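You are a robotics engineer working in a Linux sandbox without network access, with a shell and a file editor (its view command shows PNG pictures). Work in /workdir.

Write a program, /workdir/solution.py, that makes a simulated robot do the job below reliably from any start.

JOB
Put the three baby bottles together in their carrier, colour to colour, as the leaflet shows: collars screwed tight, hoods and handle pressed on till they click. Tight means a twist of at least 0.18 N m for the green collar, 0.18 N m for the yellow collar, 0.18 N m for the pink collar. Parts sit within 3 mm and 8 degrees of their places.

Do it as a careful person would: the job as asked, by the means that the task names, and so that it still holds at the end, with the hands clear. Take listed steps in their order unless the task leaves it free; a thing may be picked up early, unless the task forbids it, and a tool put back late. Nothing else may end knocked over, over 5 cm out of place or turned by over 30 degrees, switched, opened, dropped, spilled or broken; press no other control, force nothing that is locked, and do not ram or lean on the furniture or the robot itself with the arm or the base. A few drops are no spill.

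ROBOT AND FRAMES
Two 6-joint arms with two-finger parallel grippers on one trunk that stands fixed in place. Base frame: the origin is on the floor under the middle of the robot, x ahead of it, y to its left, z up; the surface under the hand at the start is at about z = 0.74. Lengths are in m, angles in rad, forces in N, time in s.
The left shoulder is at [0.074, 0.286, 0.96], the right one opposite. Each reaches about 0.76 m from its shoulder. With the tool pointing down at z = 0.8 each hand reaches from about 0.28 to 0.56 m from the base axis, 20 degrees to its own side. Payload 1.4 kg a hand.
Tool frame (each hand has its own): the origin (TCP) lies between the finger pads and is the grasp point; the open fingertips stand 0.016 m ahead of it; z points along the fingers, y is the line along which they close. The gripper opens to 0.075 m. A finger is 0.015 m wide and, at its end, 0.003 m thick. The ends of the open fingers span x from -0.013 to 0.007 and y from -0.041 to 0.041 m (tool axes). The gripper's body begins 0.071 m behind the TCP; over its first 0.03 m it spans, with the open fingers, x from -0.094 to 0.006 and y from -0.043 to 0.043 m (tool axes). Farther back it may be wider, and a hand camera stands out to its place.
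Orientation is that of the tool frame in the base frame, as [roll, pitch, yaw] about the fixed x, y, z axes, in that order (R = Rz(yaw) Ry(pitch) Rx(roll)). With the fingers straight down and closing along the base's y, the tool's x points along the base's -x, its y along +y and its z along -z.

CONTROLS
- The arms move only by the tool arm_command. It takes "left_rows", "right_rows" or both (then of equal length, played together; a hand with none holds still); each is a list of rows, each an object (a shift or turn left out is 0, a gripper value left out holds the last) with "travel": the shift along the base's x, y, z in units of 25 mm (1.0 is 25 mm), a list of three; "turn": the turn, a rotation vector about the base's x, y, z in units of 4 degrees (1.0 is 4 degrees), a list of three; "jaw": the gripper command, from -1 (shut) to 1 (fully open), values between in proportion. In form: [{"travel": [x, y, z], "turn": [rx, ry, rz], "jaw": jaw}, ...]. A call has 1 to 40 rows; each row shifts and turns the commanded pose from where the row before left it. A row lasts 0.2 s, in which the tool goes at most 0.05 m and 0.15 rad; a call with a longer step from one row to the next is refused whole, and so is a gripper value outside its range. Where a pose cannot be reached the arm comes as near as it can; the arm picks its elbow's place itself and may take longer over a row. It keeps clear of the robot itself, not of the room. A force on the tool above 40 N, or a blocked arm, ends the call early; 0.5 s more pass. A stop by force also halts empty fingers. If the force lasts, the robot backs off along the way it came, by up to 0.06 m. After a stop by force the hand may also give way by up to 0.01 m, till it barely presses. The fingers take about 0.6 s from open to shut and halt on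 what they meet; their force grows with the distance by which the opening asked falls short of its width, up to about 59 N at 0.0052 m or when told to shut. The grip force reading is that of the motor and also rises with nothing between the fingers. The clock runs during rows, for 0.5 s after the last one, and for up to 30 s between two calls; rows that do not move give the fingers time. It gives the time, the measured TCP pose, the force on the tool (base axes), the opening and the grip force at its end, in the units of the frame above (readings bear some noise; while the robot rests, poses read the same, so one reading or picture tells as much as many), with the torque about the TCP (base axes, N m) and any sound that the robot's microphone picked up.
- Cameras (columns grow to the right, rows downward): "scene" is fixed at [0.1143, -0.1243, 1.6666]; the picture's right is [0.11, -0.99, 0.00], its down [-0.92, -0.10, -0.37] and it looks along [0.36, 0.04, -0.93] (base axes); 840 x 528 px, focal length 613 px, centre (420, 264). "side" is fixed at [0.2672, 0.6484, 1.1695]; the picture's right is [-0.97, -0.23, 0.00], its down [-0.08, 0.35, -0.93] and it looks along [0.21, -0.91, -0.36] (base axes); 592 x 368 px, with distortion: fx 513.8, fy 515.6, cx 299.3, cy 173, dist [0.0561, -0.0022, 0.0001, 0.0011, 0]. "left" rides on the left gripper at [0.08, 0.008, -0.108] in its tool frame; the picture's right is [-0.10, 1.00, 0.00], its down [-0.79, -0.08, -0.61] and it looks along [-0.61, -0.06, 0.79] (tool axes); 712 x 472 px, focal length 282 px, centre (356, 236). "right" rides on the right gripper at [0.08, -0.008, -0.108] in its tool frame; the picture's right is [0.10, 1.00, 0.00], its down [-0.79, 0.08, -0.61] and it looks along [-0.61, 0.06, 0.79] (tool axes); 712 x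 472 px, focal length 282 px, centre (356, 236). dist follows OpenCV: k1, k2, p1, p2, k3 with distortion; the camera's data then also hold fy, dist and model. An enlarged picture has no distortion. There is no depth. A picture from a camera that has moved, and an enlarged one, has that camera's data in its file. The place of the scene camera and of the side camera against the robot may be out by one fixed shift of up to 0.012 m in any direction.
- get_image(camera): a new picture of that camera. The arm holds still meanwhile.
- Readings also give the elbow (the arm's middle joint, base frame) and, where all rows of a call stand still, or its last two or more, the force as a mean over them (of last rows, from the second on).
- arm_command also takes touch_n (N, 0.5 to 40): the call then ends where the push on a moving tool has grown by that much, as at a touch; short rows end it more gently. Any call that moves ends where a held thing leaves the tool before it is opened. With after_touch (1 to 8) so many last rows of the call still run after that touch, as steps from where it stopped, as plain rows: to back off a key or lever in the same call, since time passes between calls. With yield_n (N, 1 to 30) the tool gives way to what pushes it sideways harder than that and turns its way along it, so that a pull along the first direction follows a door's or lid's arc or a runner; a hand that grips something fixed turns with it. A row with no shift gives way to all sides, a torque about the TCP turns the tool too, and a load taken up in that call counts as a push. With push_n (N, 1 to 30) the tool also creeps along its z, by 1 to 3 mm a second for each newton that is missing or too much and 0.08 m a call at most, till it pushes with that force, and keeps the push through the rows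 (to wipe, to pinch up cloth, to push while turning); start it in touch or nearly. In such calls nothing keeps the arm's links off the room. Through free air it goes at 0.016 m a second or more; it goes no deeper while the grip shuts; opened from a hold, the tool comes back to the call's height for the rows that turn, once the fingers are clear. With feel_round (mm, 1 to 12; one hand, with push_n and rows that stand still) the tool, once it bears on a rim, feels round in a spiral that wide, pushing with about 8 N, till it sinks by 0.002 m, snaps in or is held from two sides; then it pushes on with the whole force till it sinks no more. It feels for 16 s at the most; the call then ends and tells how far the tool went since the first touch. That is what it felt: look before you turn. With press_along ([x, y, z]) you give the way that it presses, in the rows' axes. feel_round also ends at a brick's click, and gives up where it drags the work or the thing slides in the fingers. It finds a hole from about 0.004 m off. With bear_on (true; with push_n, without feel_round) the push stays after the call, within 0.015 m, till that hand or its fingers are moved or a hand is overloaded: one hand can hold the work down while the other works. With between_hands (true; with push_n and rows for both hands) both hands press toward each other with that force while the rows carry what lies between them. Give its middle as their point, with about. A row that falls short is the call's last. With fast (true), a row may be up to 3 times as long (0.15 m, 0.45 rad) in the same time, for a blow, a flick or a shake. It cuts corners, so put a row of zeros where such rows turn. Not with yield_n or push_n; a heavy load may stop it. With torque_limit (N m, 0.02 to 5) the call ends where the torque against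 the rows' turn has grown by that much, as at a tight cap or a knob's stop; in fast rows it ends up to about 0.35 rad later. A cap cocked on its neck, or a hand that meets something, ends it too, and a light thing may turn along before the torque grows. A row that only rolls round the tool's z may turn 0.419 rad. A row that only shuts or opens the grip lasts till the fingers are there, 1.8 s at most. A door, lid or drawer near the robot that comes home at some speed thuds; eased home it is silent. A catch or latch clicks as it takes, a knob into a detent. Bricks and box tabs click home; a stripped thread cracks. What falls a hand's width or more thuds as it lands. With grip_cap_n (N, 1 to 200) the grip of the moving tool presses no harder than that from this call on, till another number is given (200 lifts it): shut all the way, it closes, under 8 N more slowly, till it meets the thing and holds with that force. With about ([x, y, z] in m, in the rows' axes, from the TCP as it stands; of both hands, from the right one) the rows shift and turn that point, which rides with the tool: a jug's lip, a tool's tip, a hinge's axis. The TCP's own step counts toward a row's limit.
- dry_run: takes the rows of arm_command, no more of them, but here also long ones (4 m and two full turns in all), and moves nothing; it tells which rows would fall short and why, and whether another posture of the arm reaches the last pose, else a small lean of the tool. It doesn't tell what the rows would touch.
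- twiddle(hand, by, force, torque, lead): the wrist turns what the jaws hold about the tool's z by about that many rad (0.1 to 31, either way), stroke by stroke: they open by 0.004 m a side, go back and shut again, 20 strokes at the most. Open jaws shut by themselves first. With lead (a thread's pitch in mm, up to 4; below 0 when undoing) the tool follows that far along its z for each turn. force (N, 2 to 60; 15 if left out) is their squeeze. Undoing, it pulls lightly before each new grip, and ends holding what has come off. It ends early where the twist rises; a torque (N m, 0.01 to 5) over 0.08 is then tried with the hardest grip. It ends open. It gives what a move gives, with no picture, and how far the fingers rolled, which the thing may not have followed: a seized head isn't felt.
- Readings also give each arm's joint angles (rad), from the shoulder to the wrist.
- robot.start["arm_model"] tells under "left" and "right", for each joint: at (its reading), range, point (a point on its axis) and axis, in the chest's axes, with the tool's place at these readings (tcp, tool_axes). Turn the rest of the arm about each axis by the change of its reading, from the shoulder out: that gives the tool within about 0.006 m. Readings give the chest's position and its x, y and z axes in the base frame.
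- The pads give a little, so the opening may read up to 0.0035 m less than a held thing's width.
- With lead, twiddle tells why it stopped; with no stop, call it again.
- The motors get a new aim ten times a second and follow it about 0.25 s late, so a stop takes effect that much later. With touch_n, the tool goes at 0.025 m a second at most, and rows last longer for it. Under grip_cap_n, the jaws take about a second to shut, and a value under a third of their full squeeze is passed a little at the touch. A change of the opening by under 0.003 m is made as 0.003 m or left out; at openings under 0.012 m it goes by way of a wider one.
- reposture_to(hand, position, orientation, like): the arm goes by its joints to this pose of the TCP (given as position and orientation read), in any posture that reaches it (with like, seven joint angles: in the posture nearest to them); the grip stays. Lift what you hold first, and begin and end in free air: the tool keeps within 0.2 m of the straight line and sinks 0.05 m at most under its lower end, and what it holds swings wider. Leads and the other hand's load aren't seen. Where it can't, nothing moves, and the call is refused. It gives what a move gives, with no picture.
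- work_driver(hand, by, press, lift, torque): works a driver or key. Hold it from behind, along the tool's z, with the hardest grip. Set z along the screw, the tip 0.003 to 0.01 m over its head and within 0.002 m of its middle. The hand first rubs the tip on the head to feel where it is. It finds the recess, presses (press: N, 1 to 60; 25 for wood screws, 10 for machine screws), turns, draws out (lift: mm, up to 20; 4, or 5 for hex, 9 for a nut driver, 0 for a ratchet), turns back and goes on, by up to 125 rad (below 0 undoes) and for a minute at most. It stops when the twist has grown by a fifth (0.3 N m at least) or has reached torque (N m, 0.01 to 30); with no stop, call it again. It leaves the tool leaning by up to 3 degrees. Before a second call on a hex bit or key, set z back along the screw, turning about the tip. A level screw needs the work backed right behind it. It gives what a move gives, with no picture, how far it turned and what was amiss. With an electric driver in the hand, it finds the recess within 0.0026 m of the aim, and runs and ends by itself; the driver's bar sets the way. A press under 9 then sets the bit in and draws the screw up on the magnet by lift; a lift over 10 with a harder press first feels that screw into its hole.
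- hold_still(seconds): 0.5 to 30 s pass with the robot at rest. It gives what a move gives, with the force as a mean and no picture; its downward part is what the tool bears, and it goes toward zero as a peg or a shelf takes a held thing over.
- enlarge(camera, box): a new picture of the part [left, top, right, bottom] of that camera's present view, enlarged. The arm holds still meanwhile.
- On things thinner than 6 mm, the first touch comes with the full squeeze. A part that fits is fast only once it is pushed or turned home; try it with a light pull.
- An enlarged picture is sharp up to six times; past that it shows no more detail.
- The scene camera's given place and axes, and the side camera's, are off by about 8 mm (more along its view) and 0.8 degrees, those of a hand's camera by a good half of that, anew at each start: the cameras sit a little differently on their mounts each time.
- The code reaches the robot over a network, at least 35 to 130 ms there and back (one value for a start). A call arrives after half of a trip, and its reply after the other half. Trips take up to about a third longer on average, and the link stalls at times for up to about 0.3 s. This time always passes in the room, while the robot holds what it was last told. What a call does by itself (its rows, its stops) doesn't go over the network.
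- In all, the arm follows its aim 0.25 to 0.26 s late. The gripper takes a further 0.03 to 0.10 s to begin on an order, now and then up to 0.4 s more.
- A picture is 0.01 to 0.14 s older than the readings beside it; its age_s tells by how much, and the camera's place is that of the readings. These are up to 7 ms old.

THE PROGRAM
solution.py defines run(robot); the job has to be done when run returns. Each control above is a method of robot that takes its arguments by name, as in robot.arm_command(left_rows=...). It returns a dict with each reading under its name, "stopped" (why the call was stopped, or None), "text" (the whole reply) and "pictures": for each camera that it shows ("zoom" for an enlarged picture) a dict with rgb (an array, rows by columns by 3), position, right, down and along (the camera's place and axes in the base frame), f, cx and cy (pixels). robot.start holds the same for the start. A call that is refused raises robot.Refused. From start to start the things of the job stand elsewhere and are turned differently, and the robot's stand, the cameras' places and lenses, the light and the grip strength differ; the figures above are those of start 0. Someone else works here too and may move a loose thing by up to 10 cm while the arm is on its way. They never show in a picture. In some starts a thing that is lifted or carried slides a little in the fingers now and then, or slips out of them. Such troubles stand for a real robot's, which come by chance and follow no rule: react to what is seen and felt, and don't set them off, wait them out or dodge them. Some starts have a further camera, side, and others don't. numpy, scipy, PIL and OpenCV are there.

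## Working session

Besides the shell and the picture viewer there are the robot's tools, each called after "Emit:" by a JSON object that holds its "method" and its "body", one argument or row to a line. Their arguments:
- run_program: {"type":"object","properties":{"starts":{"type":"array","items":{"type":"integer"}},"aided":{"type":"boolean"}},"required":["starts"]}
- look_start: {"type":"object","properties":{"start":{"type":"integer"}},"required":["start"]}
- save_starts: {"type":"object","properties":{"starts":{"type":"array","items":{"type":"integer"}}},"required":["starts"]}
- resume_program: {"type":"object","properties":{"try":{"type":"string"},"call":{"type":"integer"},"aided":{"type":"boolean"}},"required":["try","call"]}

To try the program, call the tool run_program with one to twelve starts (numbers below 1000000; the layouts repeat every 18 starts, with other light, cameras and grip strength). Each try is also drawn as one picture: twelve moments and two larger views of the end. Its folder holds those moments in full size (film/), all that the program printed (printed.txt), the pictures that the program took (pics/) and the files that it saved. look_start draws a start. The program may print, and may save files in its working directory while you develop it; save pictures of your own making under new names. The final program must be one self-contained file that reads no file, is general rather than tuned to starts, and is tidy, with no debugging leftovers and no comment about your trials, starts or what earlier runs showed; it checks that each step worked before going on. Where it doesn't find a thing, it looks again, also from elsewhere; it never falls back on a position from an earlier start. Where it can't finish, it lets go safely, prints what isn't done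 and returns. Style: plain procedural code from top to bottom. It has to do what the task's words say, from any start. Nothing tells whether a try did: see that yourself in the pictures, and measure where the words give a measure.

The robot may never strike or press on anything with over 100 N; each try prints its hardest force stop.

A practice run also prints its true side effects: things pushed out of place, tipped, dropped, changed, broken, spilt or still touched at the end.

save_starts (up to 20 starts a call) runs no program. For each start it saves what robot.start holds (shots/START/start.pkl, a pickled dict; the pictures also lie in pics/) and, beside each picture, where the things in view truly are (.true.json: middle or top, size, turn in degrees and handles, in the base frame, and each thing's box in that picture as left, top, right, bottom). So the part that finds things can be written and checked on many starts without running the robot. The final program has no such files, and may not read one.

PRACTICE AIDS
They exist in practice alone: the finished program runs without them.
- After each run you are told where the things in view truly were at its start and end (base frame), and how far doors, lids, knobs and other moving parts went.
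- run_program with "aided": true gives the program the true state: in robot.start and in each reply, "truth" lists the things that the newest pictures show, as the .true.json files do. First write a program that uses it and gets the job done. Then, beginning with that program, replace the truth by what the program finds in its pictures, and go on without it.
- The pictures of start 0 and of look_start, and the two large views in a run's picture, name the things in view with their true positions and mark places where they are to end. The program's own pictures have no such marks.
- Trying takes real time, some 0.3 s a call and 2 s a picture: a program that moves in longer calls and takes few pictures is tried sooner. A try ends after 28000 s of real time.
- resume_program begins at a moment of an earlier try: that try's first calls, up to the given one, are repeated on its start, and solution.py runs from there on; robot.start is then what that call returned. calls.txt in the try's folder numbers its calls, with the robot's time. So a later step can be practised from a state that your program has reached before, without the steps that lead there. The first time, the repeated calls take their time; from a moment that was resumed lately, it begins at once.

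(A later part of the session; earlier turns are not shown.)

```bash
cd /workdir; cat src/d_motion.py src/e_room.py
```

```text
from c_estimate import *
# ---------------------------------------------------------------- moving a hand

STIFFNESS = np.array([80.0, 80, 80, 10, 10, 10])       # N m for each radian that a joint trails its command
STICTION = np.array([3, 13, 8, 8, 7, 6]) * 1e-3        # how far it trails before it moves


def trail(hand):
    """By how much each joint trails its command."""
    return posture(hand, job['aim'][hand])['angles'] - posture(hand, read_pose(hand))['angles']


def set_trail(hand, angles):
    """The arm doesn't tell its command; from now on it is taken to lie this far from the joints' readings."""
    job['aim'][hand] = tool_at(hand, posture(hand, read_pose(hand))['angles'] + angles)


def take_reply(reply):
    """Keeps the estimate and the commanded poses in step with what a call has done."""
    before = {hand: posture(hand, read_pose(hand))['angles'] for hand in HANDS}
    job['reply'] = reply
    for hand in HANDS:
        joints_moved(hand, posture(hand, read_pose(hand))['angles'] - before[hand])
    job['clicks'] += any(sound in str(reply.get('heard')) for sound in ('click', 'snap'))
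    if reply['stopped'] or 'heard' in reply or 'short' in reply['text']: dev('REPLY', reply['stopped'], reply.get('heard'), [l[:150] for l in reply['text'].splitlines() if 'short' in l])  # DEV
    if reply['stopped']:
        job['aim'] = {hand: read_pose(hand) for hand in HANDS}
        job['bearing'] = {hand: np.zeros(6) for hand in HANDS}
    return reply['stopped']


def rows_through(hand, aims):
    """Rows that take the command through these poses, in the whole steps that the arm counts in."""
    rows = []
    for aim in aims:
        for goal in line(job['aim'][hand], aim, 0.0495, 0.148):
            T = job['aim'][hand]
            shift, turn = np.round(goal[:3, 3] - T[:3, 3], 4), np.round(rotvec(goal[:3, :3] @ T[:3, :3].T), 3)
            job['aim'][hand] = pose(T[:3, 3] + shift, rot(turn) @ T[:3, :3])
            rows.append({'travel': (shift / 0.025).tolist(), 'turn': (turn / (4 * DEG)).tolist()})
    return rows


def command(hand, aims, jaw=None, **options):
    """Sends the hand's command through these poses. Gives why it was stopped, or None."""
    rows = rows_through(hand, aims)
    if jaw is not None:
        rows[0]['jaw'] = jaw
    for first in range(0, len(rows), 40):
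        if take_reply(job['robot'].arm_command(**{hand + '_rows': rows[first:first + 40]}, **options)):
            break
    return job['reply']['stopped']


def move(hand, goals, step=0.03, push=None, **options):
    """Goes through true tool poses in straight lines, leading each joint by as much as it will trail.
    With push, a twist's counterpart (force, torque about the origin), the hand bears on what it meets."""
    path = [read_pose(hand)]
    for goal in goals:
        path += list(line(path[-1], reading_for(hand, goal), step, min(0.135, 4 * step)))
    arms = [posture(hand, T) for T in path]
    lead = np.clip(trail(hand) - job['bearing'][hand], -STICTION, STICTION)
    aims = []
    for before, arm in zip(arms, arms[1:]):
        turn = arm['angles'] - before['angles']
        lead = np.clip(lead + np.sign(turn) * np.maximum(abs(turn) - 0.0008, 0) * STICTION / 0.004, -STICTION, STICTION)
        bearing = np.zeros(6) if push is None else joint_twists(arm) @ push / STIFFNESS
        aims.append(within_limits(hand, arm['angles'] + lead + bearing))
    job['bearing'][hand] = bearing
    stopped = command(hand, aims, **options)
    if push is None:
        set_trail(hand, np.clip(trail(hand), -STICTION, STICTION))
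    return stopped


def pressing(point, force, torque=0.0):
    """A push straight down through a point, with a torque about the upright."""
    return np.r_[-force * UP, np.cross(point, -force * UP) + torque * UP]


def distance_to(hand, goal):
    return np.linalg.norm((goal - tool_pose(hand))[:3, 3] * [1, 1, 0.7])


def turn_to(hand, goal):
    return np.linalg.norm(rotvec(goal[:3, :3] @ tool_pose(hand)[:3, :3].T))


def settle(hand, goal, tolerance, tries=3):
    """Corrects the tool's place in free air till it is within tolerance of the goal."""
    for _ in range(tries):
        if distance_to(hand, goal) > tolerance or turn_to(hand, goal) > 0.02:
            move(hand, [goal], 0.01)


def jaw_for(width):
    return float(np.clip(width / 0.0375 - 1, -1, 1))


def set_jaws(hand, width, **options):
    return command(hand, [job['aim'][hand]], jaw_for(width), **options)


def start_job(robot):
    job.update(robot=robot, reply=robot.start, clicks=0)
    job['aim'] = {hand: read_pose(hand) for hand in HANDS}
    job['bearing'] = {hand: np.zeros(6) for hand in HANDS}
    start_estimate()


def creep(hand, goal):
    """Comes down onto the goal with the four big joints all sliding, which is how they stop most evenly."""
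    arm = posture(hand, read_pose(hand))
    way = np.sign(posture(hand, raised(read_pose(hand), 0.01))['angles'] - arm['angles'])
    back = np.r_[1, way[1:4], 0, 0] * [0.006, 0.018, 0.02, 0.02, 0, 0]
    want = posture(hand, reading_for(hand, goal))['angles']  # DEV
    move(hand, [turned_by(arm, back, goal), turned_by(arm, back / 3, goal), turned_by(arm, back / 6, goal), goal], 0.003)
    dev('  creep', hand, np.round(want, 2).tolist(), 'miss', np.round((posture(hand, read_pose(hand))['angles'] - want) * 1e3, 1).tolist(), 'trail', np.round(trail(hand) * 1e3, 1).tolist(), quiet=True)  # DEV
    set_trail(hand, trail(hand) - 0.4 * abs(np.sign(back)) * (trail(hand) + np.sign(back) * STICTION))


def home_in(hand, goal, point):
    """Brings a point of the tool to where it lies at the goal, with nudges of the joints that move most finely."""
    creeps = 0
    for _ in range(9):
        T = tool_pose(hand)
        miss = apply(goal, point) - apply(T, point)
        aside = np.linalg.norm(miss[:2])
        dev('  home', miss * 1e3, quiet=True)  # DEV
        far = abs(miss[2]) > 0.0016 or aside > 0.0028 or turn_to(hand, goal) > 0.045
        if far and creeps < 4:
            creep(hand, raised(goal, 0.0008))
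            creeps += 1
        elif not far and aside > 0.0004:
            arm = posture(hand, read_pose(hand))
            slopes = np.cross(arm['axes'], apply(T, point) - arm['points'])[:, :2]
            joints = [0 if abs(miss[:2] @ unit(slopes[0])) > 0.0009 else 5, 3]
            turn = np.zeros(6)
            turn[joints] = np.clip(0.8 * np.linalg.lstsq(slopes[joints].T, miss[:2])[0], -0.015, 0.015)
            command(hand, [within_limits(hand, posture(hand, job['aim'][hand])['angles'] + turn)])
        else:
            return
from d_motion import *
# ---------------------------------------------------------------- room for the hands

AMPLE = 0.05                                     # no gap needs to be wider
PLATE_HALF = np.array([0.115, 0.0525, PLATE])
WORK_HALF_WIDTH = 0.6


def block(xs, ys, zs):
    return np.array(list(itertools.product(xs, ys, zs))) * MM


def skin(corners, spacing):
    """Points spread over the skin of a convex body."""
    points = []
    for a, b, c in corners[ConvexHull(corners).simplices]:
        count = int(2 * max(np.linalg.norm([a - b, b - c, c - a], axis=1)) / spacing) + 1
        points += [a + (b - a) * i / count + (c - a) * j / count for i in range(count + 1) for j in range(count + 1 - i)]
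    points = np.r_[corners, points]
    return points[np.union1d(np.unique(np.floor(points / spacing), axis=0, return_index=True)[1], np.arange(len(corners)))]


FINGER = np.concatenate([skin(slab_corners(i), spacing * MM) for i, spacing in enumerate((6, 9, 14, 18))])
BODY = np.concatenate([skin(block((-94, 7), (-46, 46), (-66, -101)), 20 * MM),      # palm
                       skin(block((-76, -12), (-32, 32), (-101, -140)), 30 * MM),   # motor
                       skin(block((-96, 8), (-48, 48), (-140, -215)), 34 * MM),     # wrist
                       skin(block((-12, 72), (-12, 12), (-116, -132)), 20 * MM),    # camera's stalk
                       skin(block((70, 106), (-23, 23), (-101, -137)), 16 * MM)])   # camera


def hand_points(width):
    finger = FINGER + [0, width / 2, 0]
    return np.r_[BODY, finger, finger * [1, -1, 1]]


def part_points(part):
    """Points over a part's skin, in its own frame."""
    circle = np.array([level(angle) for angle in np.arange(0, 360, 30) * DEG] + [np.zeros(3)])
    points = []
    for name, _, foot in part['pieces']:
        shape = SHAPES[name]
        for i in np.linspace(0, len(shape['radii']) - 1, int(shape['height'] / 0.008) + 2).astype(int):
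            points.append(foot + shape['radii'][i] * circle + shape['heights'][i] * UP)
    if part['kind'] == 'carrier':
        points.append(block((-1, 1), (-1, 1), (0, 1)) / MM * PLATE_HALF)
    return np.concatenate(points)


def body_of(hand, width=None):
    """Points over a hand and what it holds, in the tool's frame."""
    loads = [apply(inverse(tool_pose(hand)) @ part_pose(part), part_points(part)) for part in job['parts'] if part['holder'] == hand]
    return np.concatenate([hand_points(opening(hand) if width is None else width)] + loads)


def forearm_points(hand, poses):
    joints = posture(hand, poses)['points']
    spine = np.r_[np.linspace(joints[:, 2], joints[:, 3], 7), joints[None, :, 4]].transpose(1, 0, 2)
    return (spine[:, :, None] + 0.05 * np.r_[np.eye(3), -np.eye(3)]).reshape(len(poses), -1, 3)


def room_for(hand, leave_out=(), alone=False, later=False):
    """What stands in a hand's way: alone, as if the other arm had gone; later, as if the carrier were full."""
    standing = [part for part in job['parts'] if part['holder'] is None and part not in leave_out]
    pieces = [piece for piece in solids(all_frames()) if piece[0] in standing]
    if later:
        pieces += [(part, SHAPES[kind], colour, foot + ON_BOTTLE.get(kind, 0) * UP, UP)
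                   for part, shape, colour, foot, _ in pieces if shape is SHAPES['ring'] for kind in ('bottle', 'hood')]
    T = tool_pose(OTHER[hand])
    arm = np.r_[apply(T, body_of(OTHER[hand])), forearm_points(OTHER[hand], T[None])[0]]
    return {'hand': hand, 'pieces': pieces, 'arm': None if alone else cKDTree(arm),
            'plates': [inverse(part_pose(part)) for part in standing if part['kind'] == 'carrier']}


def gap_to_parts(room, points):
    """How far each point is from the parts."""
    flat = points.reshape(-1, 3)
    gap = np.full(len(flat), AMPLE)
    low = np.flatnonzero(flat[:, 2] < TABLE + 0.24)
    x, y, z = flat[low].T.copy()
    for _, shape, _, foot, axis in room['pieces']:
        middle = foot + axis * shape['height'] / 2
        size = abs(axis) * shape['height'] / 2 + shape['radius'] * np.sqrt(1.001 - axis ** 2) + AMPLE
        near = low[(abs(x - middle[0]) < size[0]) & (abs(y - middle[1]) < size[1]) & (z < middle[2] + size[2])]
        height = (flat[near] - foot) @ axis
        aside = np.linalg.norm(flat[near] - foot - np.outer(height, axis), axis=1) - np.interp(height, shape['heights'], shape['bulk'])
        gap[near] = np.minimum(gap[near], np.maximum(aside, abs(height - shape['height'] / 2) - shape['height'] / 2))
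    for plate in room['plates']:
        near = low[z < TABLE + AMPLE]
        gap[near] = np.minimum(gap[near], (abs(apply(plate, flat[near])) - PLATE_HALF).max(1))
    return gap.reshape(points.shape[:-1])


def survey_poses(room, poses, body):
    """For each tool pose: its gap to the parts and the other arm, and how much of it is low down beyond the kit's patch."""
    points = spread(poses, body)
    gap = gap_to_parts(room, points).min(1)
    trunk_front = 0.1 + 0.062 * ramp(points[..., 2], 1.04, 0.96)
    gap = np.min([gap, (points[..., 0] - trunk_front).min(1), WORK_HALF_WIDTH - abs(points[..., 1]).max(1),
                  points[:, :len(BODY), 2].min(1) - TABLE], axis=0)
    if room['arm']:
        own = np.concatenate([points[:, ::3], forearm_points(room['hand'], poses)], 1)
        gap = np.minimum(gap, room['arm'].query(own, distance_upper_bound=AMPLE + 0.025)[0].min(1) - 0.025)
    outside = (points[:, ::2, :2] @ job['patch'][:, :2].T + job['patch'][:, 2]).max(-1)
    return gap, (ramp(outside, 0.005, 0.04) * ramp(points[:, ::2, 2] - TABLE, 0.26, 0.03) ** 2).mean(1)


def mark_patch():
    """Notes the patch of table that the kit covers; beyond it other things stand."""
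    points = np.concatenate([apply(part_pose(part), part_points(part))[::7, :2] for part in job['parts']]).astype(np.float32)
    job['patch'] = ConvexHull(cv2.approxPolyDP(cv2.convexHull(points * 1000), 5, True)[:, 0] * MM).equations
```

```bash
cd /workdir; cat src/f_find.py
```

```text
from e_room import *
# ---------------------------------------------------------------- finding parts in a picture

TABLE_AREA = np.array([(0.17, -0.48), (0.8, 0.48)])


def rest_poses(part, slope):
    """The poses in which a part's axis leans by this slope and its lowest point is at height 0."""
    R, count = rot([0, slope, 0]), 1 + int((16 + SHAPES[part['kind']]['height'] / 0.005) * np.sin(slope))
    return [pose(-(part_points(part) @ R[2]).min() * UP, rot(UP * 2 * np.pi * i / count) @ R) for i in range(count)]


def tinted_spots(view, tint, radius, height, area):
    """The points at a height over an area that have some of the tint round them in the picture."""
    if ('near', tint) not in view:
        view['near', tint] = cv2.resize(colour_map(view, tint), None, fx=0.25, fy=0.25, interpolation=cv2.INTER_AREA)
    spots = np.stack(np.meshgrid(*(np.arange(low, high, 2.5 * MM) for low, high in area.T), [height]), -1)[:, :, 0]
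    pixels, depth = project(view, spots)
    around = pixels[:, :, None] + (0.8 * radius * view['f'] / np.maximum(depth, 0.02))[..., None, None] * np.r_[[[0, 0]], np.eye(2), -np.eye(2)]
    return spots[in_picture(view, pixels, depth) & (sample(view['near', tint], around / 4).mean(-1) > 0.12)]


def outline_scores(view, tint, edge, shifts):
    """How well an outline bounds the tint when it is shifted by each of these."""
    scale = view['f'] / project(view, edge['points'][0])[1]
    normals = edge_normals(view, edge)[1] * max(1.5, 2 * MM * scale)
    spots = project(view, edge['points'] + shifts[:, None])[0]
    inside, outside = (sample(colour_map(view, tint), spots + sign * normals) for sign in (-1, 1))
    contrast = np.linalg.norm(sample(view['rgb'], spots - normals) - sample(view['rgb'], spots + normals), axis=2)
    border = np.where(edge['bore'], 1, 1 - (0.2 if tint == 'white' else 0.7) * outside)
    return (inside * border * ramp(contrast, 0.02, 0.1)).mean(1)


def scan(view, kind, tint, rests, area):
    """Slides the outline of a shape, resting in ways that are equally high, over an area. Gives the best places as (score, pose)."""
    shape, found = SHAPES[kind], []
    spots = tinted_spots(view, tint, shape['radius'], TABLE + apply(rests[0], UP * shape['height'] / 2)[2], area)
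    cells = np.floor(spots / 0.07) @ [1, 100, 0]
    for cell, rest in itertools.product(np.unique(cells), rests):
        half = rest[:3, 2] * shape['height'] / 2
        feet = spots[cells == cell] - half
        if shape['height'] > 0.1:
            feet = feet[sample(view['near', tint], project(view, feet[:, None] + np.outer((0.3, 0.6, 1.4), half))[0] / 4).mean(1) > 0.25]
        if len(feet):
            centre = feet.mean(0)
            edge = outline(shape, centre, rest[:3, 2], view['T'][:3, 3], (shape['radius'] + shape['height'] / 3) / 8)
            feet = feet[np.argsort(-outline_scores(view, tint, only(edge, slice(0, None, 4)), feet - centre))[:30]]
            scores = outline_scores(view, tint, edge, feet - centre)
            found.append((scores.max(), pose(feet[scores.argmax()], rest[:3, :3])))
    return sorted((each for each in found if each[0] > 0.3), key=lambda each: -each[0])


def middle_of(part, T=None):
    return apply(part_pose(part) if T is None else T, UP * SHAPES[part['pieces'][0][0]]['height'] / 2)


def overlaps(part, T):
    """Whether a part at T would stand where another one is."""
    middle = middle_of(part, T)
    for other, shape, _, foot, axis in solids(all_frames()) if part['kind'] != 'carrier' else []:
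        along = np.clip((middle - foot) @ axis, 0, shape['height'])
        if other is not part and np.linalg.norm(middle - foot - along * axis) < 0.6 * shape['radius'] + 0.6 * SHAPES[part['pieces'][0][0]]['radius']:
            return True
    return False


def tint_share(view, part):
    """How much of the part's expected area has its tint."""
    T, shares = part_pose(part), []
    frames = all_frames()
    for tint, edge in visible_edges(view, part, frames, solids(frames)):
        pixels, normals = edge_normals(view, moved(edge, T))
        shares += list(sample(colour_map(view, tint), (pixels - 2 * normals)[:, None])[:, 0])
    return np.mean(shares) if shares else 0.0


def shows(part):
    """Whether the last picture bore the part out."""
    return part['fit'] > 0.5 and part['seen'] >= 12


def try_place(view, part, T, fallen, keep=True):
    """How well a part at about T fits the picture; 0 if it doesn't. If it has fallen, height and lean may be off too."""
    x, P, local = job['x'].copy(), job['P'].copy(), part['local']
    put_at(part, T, np.zeros(6))
    upright = adjoint(inverse(T) @ pose(middle_of(part, T)))
    doubt = [0.015, 0.015, 0.006, 0.15, 0.15, 0.15] if fallen else [0.04, 0.04, 0.0003, 0.003, 0.003, 0.2]
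    job['P'][part['slot'], part['slot']] = upright @ np.diag(np.square(doubt)) @ upright.T
    job['parts'].append(part)
    observe(view, [part], (12, 8, 5, 3) if fallen else (5, 3))
    fit = part['fit'] * (part['fit'] > (0.62 if part['colour'] == 'white' else 0.73) and part['seen'] >= 20 and tint_share(view, part) > 0.45)
    if not (fit and keep):
        job['parts'].pop()
        job.update(x=x, P=P)
        part.update(local=local, fit=0.0)
    return fit


def carrier_places(view):
    """Poses of the carrier that two of its rings suggest."""
    rings = {tint: scan(view, 'ring', tint, [pose(UP * PLATE)], TABLE_AREA)[:3] for tint in COLOURS}
    found = []
    for first, second in (('green', 'pink'), ('green', 'yellow'), ('yellow', 'pink')):
        for (score_a, A), (score_b, B) in itertools.product(rings[first], rings[second]):
            span = B[:3, 3] - A[:3, 3]
            if abs(np.linalg.norm(span) / np.linalg.norm(RING_AT[second] - RING_AT[first]) - 1) < 0.1:
                R = rot(UP * np.arctan2(span[1], span[0]))
                found.append(((score_a + score_b) / 2, pose((A + B)[:3, 3] / 2 - R @ (RING_AT[first] + RING_AT[second]) / 2, R)))
    return found


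def missing():
    return [part for part in job['kit'] if part not in job['parts']]


def carried_over(T, middle, before, after):
    """Where a resting part lies that the camera saw at T, now that the camera's own place is known better."""
    eye, ray = after[:3, 3], after[:3, :3] @ before[:3, :3].T @ (middle - before[:3, 3])
    return pose(eye + ray * (middle[2] - eye[2]) / ray[2] - middle) @ T


def places_for(view, part, fallen, area):
    """Where the picture suggests that a part rests, best first, as (score, pose)."""
    if part['kind'] == 'carrier':
        return carrier_places(view)
    places = []
    for slope in np.arange(0, 181 if fallen else 1, 15) * DEG:
        places += scan(view, *part['pieces'][0][:2], rest_poses(part, slope), area)
    mistaken = [spot for name, spot in job['mistaken'] if name == part['name']]
    places = sorted(places, key=lambda place: -place[0])[:200]
    return [(score, T) for score, T in places if all(np.linalg.norm(middle_of(part, T) - spot) > 0.025 for spot in mistaken)]


def find(view, wanted, least=0.5, fallen=False, area=TABLE_AREA):
    """Seeks parts whose places aren't known; with fallen, in any way that they can lie or lean."""
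    view['T'] = before = camera_frame(view['camera'])[0]
    offers = []
    for part in {part['name']: part for part in wanted}.values():
        places = (place for place in places_for(view, part, fallen, area) if place[0] > least and not overlaps(part, place[1]))
        for score, T in itertools.islice(places, 16):
            offers.append((try_place(view, part, T, fallen, keep=False) if fallen else score, part['name'], T))
    for score, name, T in sorted(offers, key=lambda offer: -offer[0]):
        part = next((part for part in wanted if part['name'] == name and part not in job['parts']), None)
        if part and score:
            T = carried_over(T, middle_of(part, T), before, camera_frame(view['camera'])[0])
            if not overlaps(part, T):
                try_place(view, part, T, fallen)
                dev('tried', name, score, T[:3, 3], T[2, 2], part in job['parts'], quiet=True)  # DEV


def review(view):
    """Follows loose parts that aren't where the picture should show them. True if any has moved."""
    any_moved = False
    for part in [part for part in job['parts'] if part['loose'] and not part['holder'] and part['seen'] >= 20 and part['fit'] < 0.45]:
        before = part_pose(part)
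        job['parts'].remove(part)
        find(view, [part], 0.6, area=before[:2, 3] + np.array([[-0.13], [0.13]]))
        if part not in job['parts']:
            job['parts'].append(part)
        elif np.linalg.norm((part_pose(part) - before)[:3, 3]) > 0.004:
            dev('MOVED', part['name'], before[:3, 3], part_pose(part)[:3, 3], view=view)  # DEV
            any_moved = True
            for rider in [rider for rider in job['parts'] if part['kind'] == 'carrier' and not rider['loose']]:
                put_at(rider, part_pose(part) @ inverse(before) @ part_pose(rider), [0.003, 0.003, 0.0003, 0.003, 0.003, 0])
    return any_moved


def look(camera, middle=None, reach=None):
    view = take_picture(camera) if middle is None else close_up(camera, middle, reach)
    observe(view, job['parts'])
    dev(view=view, quiet=True, keep=any(part['holder'] for part in job['parts']))  # DEV
    return view


def pivot_of(part):
    """The point of its axis about which a part may tip: between the fingers, or else its foot."""
    return apply(inverse(part_pose(part)), tool_pose(part['holder'])[:3, 3]) * UP if part['holder'] else np.zeros(3)


def look_at(parts, cameras, middle, reach):
    """Looks with each camera in turn. True if each of the parts was made out."""
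    shown = []
    for camera in cameras:
        view = look(camera, middle, reach)
        for part in parts:
            if part['seen'] >= 30 and part['fit'] < 0.68:
                if part['loose'] and part['kind'] != 'carrier':
                    refit(view, part, 0.004, 0.18, pivot_of(part))
                elif part['fit'] < 0.6:
                    loosen(part, [0.001, 0.001, 0, 0.01, 0.01, 0.01 * (part['kind'] == 'carrier')])
                    observe(view, [part])
                dev('  refit', part['name'], part['fit'], view=view, quiet=True)  # DEV
        shown += [part for part in parts if shows(part)]
    return all(part in shown for part in parts)


def list_kit():
    kinds = [('carrier', 'white'), ('handle', 'white')] + [('vent', 'blue'), ('teat', 'amber')] * 3
    kinds += itertools.product(('bottle', 'collar', 'hood'), COLOURS)
    job['kit'] = [add_part(kind, colour, np.eye(4), np.zeros(6)) for kind, colour in kinds]
    job.update(patch=np.array([[0.0, 0.0, 1.0]]), mistaken=[], balked=[], tight=set())


def the(kind, colour=None):
    return next(part for part in job['kit'] if part['kind'] == kind and colour in (None, part['colour']))
```

```bash
cd /workdir; cat src/g_plan.py
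```

```text
from f_find import *
# ---------------------------------------------------------------- choosing routes

def swing(hand, A, B):
    """Poses from A to B with every joint turning evenly."""
    a, b = posture(hand, np.array([A, B]))['angles']
    return tool_at(hand, np.linspace(a, b, int((abs(b - a) * [1, 1, 1, 0.6, 0.6, 0.4]).max() / 0.04) + 2))


def way_cost(room, poses, body, least):
    """The length of a way, with a surcharge where it is tight."""
    gap, exposed = survey_poses(room, poses, body)
    if gap.min() < least:
        return np.inf
    steps = np.linalg.norm(np.diff(spread(poses, np.array([[0, 0, 0], [0, 0, -0.2], [0.1, 0, -0.1]])), axis=0), axis=2).max(1)
    return steps @ (1 + 25 * ramp(gap, 0.045, 0) ** 2 + 30 * exposed)[1:]


def ways_up(room, T, body):
    """Straight ways from a pose into more open space, as (cost, poses)."""
    hand = room['hand']
    least = min(survey_poses(room, T[None], body)[0][0] - 0.003, 0.01)
    slack = min(reach_slack(hand, T[None])[0], 0.002)
    ways = [(0.0, T[None])]
    for rise, back in itertools.product((0, 0.03, 0.06, 0.1, 0.14, 0.18, 0.24), (0, 0.02, 0.07, 0.14)):
        top = pose(rise * UP - back * level(heading(hand, T[:3, 3]))) @ T
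        poses = between(T, top, np.linspace(0, 1, int(np.hypot(rise, back) / 0.016) + 2))
        if rise + back and reach_slack(hand, poses).min() > slack - 0.001:
            ways.append((way_cost(room, poses, body, least), poses))
    return [way for way in ways if np.isfinite(way[0])]


def paced(room, poses, body):
    """Thins out the poses of a way, one for each row, so that the hand goes faster the more room it has."""
    pace = np.clip(0.9 * survey_poses(room, poses, body)[0][1:], 0.012, 0.043)
    rows = np.cumsum(np.maximum(np.linalg.norm(np.diff(poses[:, :3, 3], axis=0), axis=1) / pace,
                                np.linalg.norm(rotvec(poses[1:, :3, :3] @ poses[:-1, :3, :3].transpose(0, 2, 1)), axis=1) / pace / 3))
    if not len(rows):
        return poses
    marks = np.interp(np.linspace(0, rows[-1], int(rows[-1]) + 2)[1:], np.r_[0, rows], np.arange(len(poses)))
    return np.array([between(poses[int(mark)], poses[int(np.ceil(mark))], [mark % 1])[0] for mark in marks])


def route(hand, goal, body):
    """Poses that take a hand to the goal clear of everything, or None."""
    room, start = room_for(hand), tool_pose(hand)
    least = min(survey_poses(room, np.array([start, goal]), body)[0].min() - 0.003, 0.01)
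    if survey_poses(room, goal[None], body)[0][0] < 0.001:
        return None
    perch = hand_at(hand, (heading(hand, start[:3, 3]) + heading(hand, goal[:3, 3])) / 2, 0.42, 1.15, 55 * DEG)
    choices = []
    for (up_cost, up), (down_cost, down) in itertools.product(ways_up(room, start, body), ways_up(room, goal, body)):
        for stops in ([up[-1], down[-1]], [up[-1], perch, down[-1]]):
            length = np.linalg.norm(np.diff(np.array(stops)[:, :3, 3], axis=0), axis=1).sum()
            choices.append((up_cost + down_cost, length, up, stops, down))
    best_cost, best = np.inf, None
    for number, (cost, length, up, stops, down) in enumerate(sorted(choices, key=lambda choice: choice[0] + choice[1])):
        if cost + length > best_cost - 0.1 or (number > 60 and best is not None):
            break
        across = np.concatenate([swing(hand, A, B) for A, B in zip(stops, stops[1:])])
        if survey_poses(room, across[::5], body)[0].min() > least:
            cost += way_cost(room, across, body, least)
            if cost < best_cost:
                best_cost, best = cost, (up, across, down[::-1])
    job['route'] = (number, best_cost)  # DEV
    return best and np.concatenate([paced(room, leg, body) for leg in best if len(leg) > 1])


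def hand_at(hand, angle, distance, height, tilt):
    """A tool pose in line with the arm."""
    return pose(arm_base(hand) * [1, 1, 0] + distance * level(angle) + height * UP, leaning(angle, tilt))


def rest_pose(hand):
    return hand_at(hand, 42 * DEG * SIDE[hand], 0.25, 1.02, 10 * DEG)


# ---------------------------------------------------------------- choosing grips

TILTS = np.arange(15, 73, 3) * DEG
TURNS = np.arange(-70, 71, 10) * DEG
FINGERTIP = np.array([6.5, 0, 16.5]) * MM   # the lowest corner of a leaning finger


def make_grips(rows):
    """From the fingertips' height above the part's foot in mm, the squeeze in N and the opening that is read in mm."""
    return {kind: {'tip': tip * MM, 'force': force, 'width': width * MM, 'open': min(2 * SHAPES[kind]['radius'] + 0.018, 0.075),
                   'along': 0.0, 'tilts': TILTS} for kind, (tip, force, width) in rows.items()}


GRIPS = make_grips({'bottle': (62, 20, 46), 'vent': (6, 12, 33), 'teat': (6.5, 5, 20), 'collar': (2.5, 25, 43.7),
                    'hood': (3, 15, 42), 'handle': (160, 35, 28.5)})
# these reach farther and into tighter places, but only do for moving a part on the table
HIGH_GRIPS = make_grips({'bottle': (78, 20, 46), 'vent': (13.8, 12, 15.5), 'teat': (24, 5, 8), 'collar': (11, 25, 39),
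                         'hood': (28, 10, 36), 'handle': (120, 35, 13)})
LYING_GRIP_AT = {'bottle': 58 * MM, 'vent': 9 * MM, 'teat': 8 * MM, 'collar': 6 * MM, 'hood': 12 * MM, 'handle': 125 * MM}


def upright(part):
    return part_pose(part)[2, 2] > 0.85


def lying(part):
    return abs(part_pose(part)[2, 2]) <= 0.85


def heights(part):
    return apply(part_pose(part), part_points(part))[:, 2]


def grips_for(part):
    kind = part['kind']
    if upright(part):
        return [GRIPS[kind], HIGH_GRIPS[kind]]
    along = LYING_GRIP_AT[kind]
    middle = apply(part_pose(part), along * UP)[2]
    width = HIGH_GRIPS[kind]['width'] if kind == 'handle' else GRIPS[kind]['width']
    return [dict(GRIPS[kind], along=along, tip=max(heights(part).min() + 0.004 - middle, -0.013), width=width, tilts=np.arange(-36, 55, 6) * DEG)]


def grip_point(part, grip):
    return apply(part_pose(part), grip['along'] * UP)


def headroom(part, grip):
    """How far the fingers must rise from a grip to be clear above the part."""
    return heights(part).max() - grip_point(part, grip)[2] - grip['tip'] + 0.012


def grasp_pose(point, grip, yaw, tilt):
    """The tool pose that takes a part with its grip point here."""
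    R = leaning(yaw, tilt)
    depth, rise = max(-2.5, 6 - 11.5 * np.cos(tilt)) * MM, max(0, -11.5 * np.sin(tilt)) * MM
    return pose(point + (grip['tip'] + rise) * UP + depth * level(yaw) - R @ FINGERTIP, R)


def turns_for(hand, part):
    """The turns from the arm's heading at which the fingers can close on a part."""
    if not lying(part):
        return TURNS
    T = part_pose(part)
    return (np.arctan2(T[1, 2], T[0, 2]) - heading(hand, T[:3, 3]) + [0, np.pi]) % (2 * np.pi) - np.pi


def pose_costs(room, poses, body, lift):
    """How awkward each tool pose is; it must be clear of everything and within reach, also when raised by lift."""
    slack, high = (reach_slack(room['hand'], raised(poses, height)) for height in (0, lift))
    slack = np.minimum(slack, reach_slack(room['hand'], raised(poses, min(lift, 0.05))))
    costs, fit = np.full(len(poses), np.inf), slack > 0.002
    if fit.any():
        gap, exposed = survey_poses(room, poses[fit], body)
        costs[fit] = np.where(gap > 0.003, 0.012 / abs(gap) + 0.008 / slack[fit] + 20 * exposed + 3 * (high[fit] < 0.004), np.inf)
    return costs


def grasp_costs(room, point, grip, lift, turns=TURNS):
    """The cost of gripping at a place for each tilt (rows) and each turn from the arm's heading (columns)."""
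    poses = np.array([grasp_pose(point, grip, heading(room['hand'], point) + turn, tilt) for tilt in grip['tilts'] for turn in turns])
    costs = pose_costs(room, poses, hand_points(grip['open']), lift).reshape(-1, len(turns))
    return costs + 2 * (grip['tilts'][:, None] - 30 * DEG) ** 2 + 0.5 * turns ** 2


def taking_costs(part, grip, leave_out=(), later=False):
    return {hand: grasp_costs(room_for(hand, [part, *leave_out], True, later), grip_point(part, grip), grip, headroom(part, grip) + 0.013,
                              turns_for(hand, part)) for hand in HANDS}


def can_take(part, leave_out=(), later=False):
    return any(np.isfinite(costs).any() for grip in grips_for(part) for costs in taking_costs(part, grip, leave_out, later).values())


def seat_point(seat):
    return apply(part_pose(seat['base']), seat['at'])


def placing_costs(seat, grip):
    leave_out = [seat['base']] if seat['base']['kind'] != 'carrier' else []
    return {hand: grasp_costs(room_for(hand, leave_out, True), seat_point(seat), grip, seat['lift']) for hand in HANDS}


def best_carry(taking, placing):
    """The cheapest hand and tilt for both ends of a carry, with the turn for each."""
    options = [{'cost': taking[hand][i].min() + placing[hand][i].min(), 'hand': hand, 'tilt': tilt,
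                'turn': TURNS[taking[hand][i].argmin()], 'seat turn': TURNS[placing[hand][i].argmin()]}
               for hand in HANDS for i, tilt in enumerate(TILTS)]
    return min(options, key=lambda option: option['cost'])


def longest_stroke(collar, bottle):
    """The hand, tilt and two turns between which a collar on its bottle can be twisted farthest."""
    options = []
    for hand, costs in taking_costs(collar, GRIPS['collar'], [bottle]).items():
        for i, first, last in itertools.product(range(len(TILTS)), range(len(TURNS)), range(len(TURNS))):
            if 0 < first - last <= 9:
                options.append({'cost': costs[i, last:first + 1].max() - 3 * (TURNS[first] - TURNS[last]), 'hand': hand,
                                'tilt': TILTS[i], 'turn': TURNS[first], 'span': TURNS[first] - TURNS[last]})
    return min(options, key=lambda option: option['cost'])


def upright_tilt(local):
    """The tool's tilt at which a part that it holds at this local pose stands upright."""
    return np.arctan2(-local[0, 2], -local[2, 2])


def hold_pose(local, foot, yaw):
    """The tool pose that stands a part, held at this local pose, upright with its foot here."""
    R = leaning(yaw, upright_tilt(local))
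    R = turn_onto(R @ local[:3, 2], UP) @ R
    return pose(foot - R @ local[:3, 3], R)


def free_spots(part, avoid):
    """Free places on the table, away from a point, from which both hands can take a part later on, as (cost, place)."""
    rooms, grip = [room_for(hand, [part], True, True) for hand in HANDS], GRIPS[part['kind']]
    grid = np.array(list(itertools.product(np.arange(0.26, 0.6, 0.02), np.arange(-0.3, 0.31, 0.02), [TABLE])))
    gap = gap_to_parts(rooms[0], grid + 0.005 * UP)
    inside = -(grid[:, :2] @ job['patch'][:, :2].T + job['patch'][:, 2]).max(1)
    rank = np.linalg.norm(grid[:, :2] - [0.38, 0], axis=1) - 10 * gap
    free = (gap > SHAPES[part['kind']]['radius'] + 0.012) & (inside > 0.02) & (np.linalg.norm((grid - avoid)[:, :2], axis=1) > 0.1)
    spots = []
    for spot in grid[free][np.argsort(rank[free])]:
        if len(spots) < 16 and all(np.linalg.norm(spot - other) > 0.035 for _, other in spots):
            spots.append((sum(np.minimum(grasp_costs(room, spot, grip, 0.05).min(1), 8).mean() for room in rooms), spot))
    return spots


def best_set_down(hand, part, local, spots):
    """Where and how to set a held part down, as upright as the hand can hold it: (cost, tool pose, place)."""
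    points, ideal, shape = apply(local, part_points(part)), upright_tilt(local), SHAPES[part['kind']]
    limits = np.array([(-90, 90), (-42, 66), (-36, 57), (-30, 51), (-24, 45), (-15, 36)]) * DEG
    options = []
    for (cost, spot), turn, lean in itertools.product(spots, TURNS[1::2], np.unique(np.clip(ideal, *limits.T)) - ideal):
        yaw = heading(hand, spot) + turn
        T = turn_about(spot, lean * np.cross(level(yaw), UP)) @ hold_pose(local, spot, yaw)
        T = raised(T, TABLE - min(apply(T, points)[:, 2].min(), apply(T, FINGER)[:, 2].min() - 0.001))
        options.append((cost + 0.5 * turn ** 2 + 8 * abs(lean) * shape['height'] / shape['radius'], T, spot))
    if not options:
        return np.inf, None, None
    body = np.r_[hand_points(GRIPS[part['kind']]['open']), points[::3]]
    costs = pose_costs(room_for(hand, [part], True), np.array([T for _, T, _ in options]), body, 0.04) + [cost for cost, _, _ in options]
    return (costs.min(),) + options[costs.argmin()][1:]


def best_shift(part, spots):
    """The cheapest way to take a part and stand it on one of the spots."""
    options = [{'cost': np.inf}]
    for grip in grips_for(part):
        for hand, costs in taking_costs(part, grip).items():
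            point, turns = grip_point(part, grip), turns_for(hand, part)
            for i, j in np.argwhere(np.isfinite(costs)):
                if lying(part) or j == costs[i].argmin():
                    local = inverse(grasp_pose(point, grip, heading(hand, point) + turns[j], grip['tilts'][i])) @ part_pose(part)
                    options.append({'cost': costs[i, j] + best_set_down(hand, part, local, spots)[0] + 2 * (grip is HIGH_GRIPS[part['kind']]),
                                    'hand': hand, 'grip': grip, 'tilt': grip['tilts'][i], 'turn': turns[j]})
    return min(options, key=lambda option: option['cost'])


def best_lookout(hand, parts, middle):
    """A pose from which an idle hand's camera sees the parts well, and from the side of the working hand's."""
    poses = []
    for turn, tilt, distance in itertools.product(np.arange(-45, 46, 15) * DEG, (3 * DEG, 18 * DEG, 33 * DEG), (0.13, 0.19, 0.27)):
        R = leaning(heading(hand, middle) + turn, tilt)
        poses.append(pose(middle - distance * R @ job['mount'][hand]['T'][:3, 2], R))
    poses = np.array(poses)
    poses = poses[reach_slack(hand, poses) > 0.01]
    frames, mount = all_frames(), job['mount'][hand]
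    pieces, ahead = solids(frames), unit((middle - camera_frame(OTHER[hand])[0][:3, 3]) * [1, 1, 0])
    options = []
    for T, gap, exposed in zip(poses, *survey_poses(room_for(hand), poses, hand_points(0.075))):
        if gap > 0.02:
            view = dict(mount, T=T @ mount['T'], rgb=np.zeros(tuple(mount['size'][::-1]) + (0,)))
            ray = middle - view['T'][:3, 3]
            counts = [sum(len(edge['points']) for _, edge in visible_edges(view, part, dict(frames, **{hand: (T, frames[hand][1])}), pieces))
                      for part in parts]
            aside = np.linalg.norm(np.cross(unit(ray), ahead))
            options.append((np.log(np.add(counts, 2)).mean() + aside + 10 * gap - 20 * exposed, T))
    return [T for _, T in sorted(options, key=lambda option: -option[0])[:3]]


# For each kind of part, in mm: how far above its seat it first meets its base, passes over it, and should be able to go;
# the gap at which it is lined up, how much of the joint a close look takes in, and how far it may sit beside its place
SEATS = {'bottle': (20, 20, 60, 4, 65, 4), 'handle': (18, 18, 180, 3, 80, 2.5), 'vent': (11, 11, 50, 2.4, 45, 1.5),
         'teat': (4, 4, 45, 2.4, 45, 0.9), 'collar': (9.1, 42, 70, 2.4, 50, 1.6), 'hood': (7.5, 38, 70, 2.4, 55, 2)}


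def make_seat(kind, base, colour=None):
    """Where a part of this kind belongs on its base."""
    at = ON_BOTTLE[kind] * UP if kind in ON_BOTTLE else RING_AT.get(colour, PEG_AT)
    return dict(zip(('meets', 'clears', 'lift', 'gap', 'sight', 'play'), np.array(SEATS[kind]) * MM), base=base, at=at)
```

```bash
cd /workdir; cat src/h_hands.py
```

```text
from g_plan import *
# ---------------------------------------------------------------- taking, carrying and letting go

def travel(hand, goal, width=None):
    """Takes a hand to the goal by a clear route. True if it got there."""
    way = route(hand, goal, body_of(hand, max(width or 0, opening(hand))))
    dev('travel' if way is not None else 'NO ROUTE', hand, goal[:3, 3], job.get('route'), None if way is None else len(way))  # DEV
    return way is not None and not move(hand, way, 0.045, jaw=None if width is None else jaw_for(width))


def lift(hand, height):
    return move(hand, [raised(tool_pose(hand), height)], 0.01)


def rest(hand):
    """Takes a hand out of the way."""
    for _ in range(3):
        if np.linalg.norm((tool_pose(hand) - rest_pose(hand))[:3, 3]) < 0.04 or travel(hand, rest_pose(hand), 0.075):
            return
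        lift(hand, 0.04)
    raise RuntimeError(f'the {hand} hand finds no way back')


def watch(hand, parts, middle):
    """Brings an idle hand's camera to bear on the parts."""
    return any(travel(hand, T, 0.075) for T in best_lookout(hand, parts, middle))


def holds(hand, grip):
    return opening(hand) > 0.6 * grip['width'] and job['reply'][hand + '_gripper_force'] > 1


def in_hand(part):
    return inverse(tool_pose(part['holder'])) @ part_pose(part)


def sight_of(part):
    """How much a picture must take in to show a part with some room round it."""
    return 0.025 + 0.6 * SHAPES[part['kind']]['height']


def forget(part):
    """The part isn't where it was thought to be, and has to be found again."""
    dev('FORGET', part['name'], part_pose(part)[:3, 3])  # DEV
    pass_to(part, None)
    part['loose'] = True
    job['parts'].remove(part)


def reach_round(part, grip, carry):
    """Brings the open fingers round a part. False if that has to be planned anew."""
    hand, above = carry['hand'], headroom(part, grip)

    def goal(height):
        point, turns = grip_point(part, grip), turns_for(hand, part)
        return raised(grasp_pose(point, grip, heading(hand, point) + turns[abs(turns - carry['turn']).argmin()], carry['tilt']), height)

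    rest(OTHER[hand])
    if not travel(hand, goal(above + 0.013), grip['open']):
        job['balked'].append((part['name'], hand))
        return False
    if review(look(hand)):
        return False
    if not shows(part) and not look_at([part], [hand], middle_of(part), sight_of(part)):
        watch(OTHER[hand], [part], middle_of(part))
        if not look_at([part], [OTHER[hand]], middle_of(part), sight_of(part)):
            part['guesses'] = [part_pose(part)]
            forget(part)
            return False
    stopped = move(hand, [goal(above), goal(0.006)], 0.01)
    if stopped or not look_at([part], [hand], grip_point(part, grip) + grip['tip'] * UP, 0.06):
        dev('NOT ROUND', part['name'], stopped, part['fit'])  # DEV
        job['balked'].append((part['name'], hand))
        lift(hand, above)
        return False
    settle(hand, goal(0), 0.0015, 3)
    dev('at', part['name'], hand, 'tilt %.0f turn %.0f' % (carry['tilt'] / DEG, carry['turn'] / DEG), 'miss', (goal(0) - tool_pose(hand))[:3, 3] * 1e3, '%.2f' % part['fit'])  # DEV
    return True


def see_held(part, cameras):
    """Finds how a part sits in the fingers, however it may have slid. False if it isn't there."""
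    for slide in (0.001, 0.004, 0.01):
        loosen(part, [slide] * 3 + [20 * slide] * 2 + [0])
        if look_at([part], cameras, middle_of(part), sight_of(part)):
            return True
    return False


def lift_clear(part):
    """Lifts a held part straight up till it is clear of what it stood on or in."""
    room, points = room_for(part['holder']), apply(part_pose(part), part_points(part))
    clear = (height for height in np.arange(0.03, 0.08, 0.01) if gap_to_parts(room, points + height * UP).min() > 0.008)
    return lift(part['holder'], next(clear, 0.03))


def take(part, grip, carry):
    """Picks a part up. True if it is then in the fingers."""
    hand = carry['hand']
    if not reach_round(part, grip, carry):
        return False
    start, part['guesses'] = tool_pose(hand), [part_pose(part)]
    set_jaws(hand, 0, grip_cap_n=grip['force'])
    loosen(part, [0.0015, 0.0015, 0.0003, 0.02, 0.02, 0])
    pass_to(part, hand)
    if holds(hand, grip) and not lift_clear(part) and holds(hand, grip) and see_held(part, [hand]):
        dev('held', in_hand(part)[:3, 3] * 1e3, part_pose(part)[:2, 2] / DEG, opening(hand), '%.2f' % part['fit'])  # DEV
        return True
    dev('NOT HELD', part['name'], opening(hand), job['reply'][hand + '_gripper_force'], part['fit'])  # DEV
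    if holds(hand, grip):
        move(hand, [raised(start, 0.002)], 0.006)
    let_go(part, grip)
    lift(hand, 0.04)
    forget(part)
    return False


def let_go(part, grip):
    hand = part['holder']
    pass_to(part, None)
    set_jaws(hand, min(max(opening(hand), grip['width']) + 0.014, grip['open']))


def set_down(part, grip, spots):
    """Stands a held part on a free spot of the table, to be found again there or wherever it has slipped to."""
    hand = part['holder']
    while spots and holds(hand, grip):
        cost, goal, spot = best_set_down(hand, part, in_hand(part), spots)
        dev('set down', cost, spot)  # DEV
        spots = [other for other in spots if other[1] is not spot] if np.isfinite(cost) else []
        if np.isfinite(cost) and travel(hand, raised(goal, 0.03)) and holds(hand, grip):
            see_held(part, [hand])
            creep(hand, raised(best_set_down(hand, part, in_hand(part), [(0, spot)])[1], 0.001))
            part['guesses'] = [pose(spot)]
            break
    else:
        if holds(hand, grip):
            move(hand, [raised(tool_pose(hand), TABLE - heights(part).min())], 0.005, touch_n=8)
    let_go(part, grip)
    lift(hand, np.clip(heights(part).max() - tool_pose(hand)[2, 3] + 0.04, 0.04, 0.1))
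    forget(part)


def off_seat(part, seat):
    """How far a part is beside its seat, how far above it, and how much it leans."""
    T = part_pose(part)
    miss = T[:3, 3] - seat_point(seat)
    return np.linalg.norm(miss[:2]), miss[2], np.arccos(min(T[2, 2], 1))


def look_at_seat(part, seat, reach):
    """Looks at a part and its base from two sides."""
    middle = part_pose(part)[:3, 3] + 0.005 * UP
    return look_at([part, seat['base']], HANDS, middle, reach)


def bring_over(part, grip, seat, yaw):
    """Carries a held part to just over its seat, and has the other hand watch. False if that doesn't work out."""
    hand = part['holder']
    for _ in range(3):
        arrived = travel(hand, hold_pose(in_hand(part), seat_point(seat) + (seat['clears'] + 0.018) * UP, yaw))
        if not holds(hand, grip):
            dev('LOST', part['name'], part_pose(part)[:3, 3])  # DEV
            return False
        if arrived:
            watch(OTHER[hand], [part, seat['base']], seat_point(seat) + seat['meets'] * UP)
            loosen(seat['base'], [0.001, 0.001, 0, 0, 0, 0.01 * (seat['base']['kind'] == 'carrier')])
            loosen(part, [0.001] * 3 + [0.02, 0.02, 0])
            if look_at_seat(part, seat, 0.09):
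                return True
        dev('NOT OVER', arrived, part['fit'], seat['base']['fit'])  # DEV
        if not see_held(part, [hand]):
            return False
        if any(review(look(camera)) for camera in HANDS) or not arrived:
            rest(OTHER[hand])
    return False


def line_up(part, grip, seat, yaw, tolerance):
    """Brings a held part right over its seat, all but touching. True when it is there."""
    hand = part['holder']
    aside, above, _ = off_seat(part, seat)
    if aside > 0.003:
        settle(hand, hold_pose(in_hand(part), seat_point(seat) + above * UP, yaw), 0.003, 2)
    for attempt in range(8):
        home_in(hand, hold_pose(in_hand(part), seat_point(seat) + (seat['meets'] + seat['gap']) * UP, yaw), in_hand(part)[:3, 3])
        if not holds(hand, grip):
            dev('LOST', part['name'], part_pose(part)[:3, 3])  # DEV
            return False
        loosen(part, [0.0002] * 3 + [0.004, 0.004, 0])
        loosen(seat['base'], [0.0003, 0.0003, 0, 0, 0, 0])
        dev('  pre', (part_pose(part)[:3, 3] - seat_point(seat) - seat['meets'] * UP) * 1e3, quiet=True)  # DEV
        seen = look_at_seat(part, seat, seat['sight'])
        aside, above, lean = off_seat(part, seat)
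        dev('  off', (part_pose(part)[:3, 3] - seat_point(seat) - seat['meets'] * UP) * 1e3, '%.1f' % (lean / DEG), seen, '%.2f %.2f' % (part['fit'], seat['base']['fit']))  # DEV
        if seen and aside < tolerance * (1 + attempt / 8) and above - seat['meets'] < seat['gap'] + 0.002 and lean < 3 * DEG:
            return True
        if not seen and not see_held(part, HANDS):
            return False
    return False


def sits(part, seat):
    """Looks whether a part that was let go sits properly on its seat."""
    part['guesses'] = [pose(seat_point(seat) + height * UP) for height in (0, seat['meets'])]
    for doubt in (1, 3):
        put_at(part, pose(seat_point(seat)), doubt * np.array([0.0015, 0.0015, 0.003, 0.05, 0.05, 0]))
        if look_at_seat(part, seat, seat['sight']):
            aside, above, lean = off_seat(part, seat)
            good = aside < seat['play'] and abs(above) < 0.0028 and lean < 5 * DEG
            dev('sits' if good else 'ASKEW', part['name'], '%.1f %.1f %.1f' % (aside * 1e3, above * 1e3, lean / DEG), '%.2f' % part['fit'], truth=part)  # DEV
            return good
    forget(part)
    return False


def drop_on(part, grip, seat, yaw):
    """Lets a light part fall the last bit onto its seat. True if it then sits there."""
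    if not line_up(part, grip, seat, yaw, 0.00055):
        return False
    let_go(part, grip)
    return sits(part, seat)


def lower_into(part, grip, seat, yaw, height):
    """Lowers a held part into or onto its seat, to this height above it. True if it got there."""
    hand = part['holder']
    for _ in range(4):
        if not line_up(part, grip, seat, yaw, 0.0009):
            return False
        move(hand, [hold_pose(in_hand(part), seat_point(seat) + height * UP, yaw)], 0.004)
        loosen(part, [0.001] * 3 + [0.02, 0.02, 0])
        loosen(seat['base'], [0.001, 0.001, 0, 0, 0, 0.01])
        look_at_seat(part, seat, seat['sight'])
        above = off_seat(part, seat)[1]
        dev('lowered', '%.1f' % (above * 1e3), job['reply'][hand + '_ft_force'])  # DEV
        if above < height + 0.005 and holds(hand, grip):
            return True
        lift(hand, seat['meets'] + seat['gap'] - above + 0.004)
    return False
```

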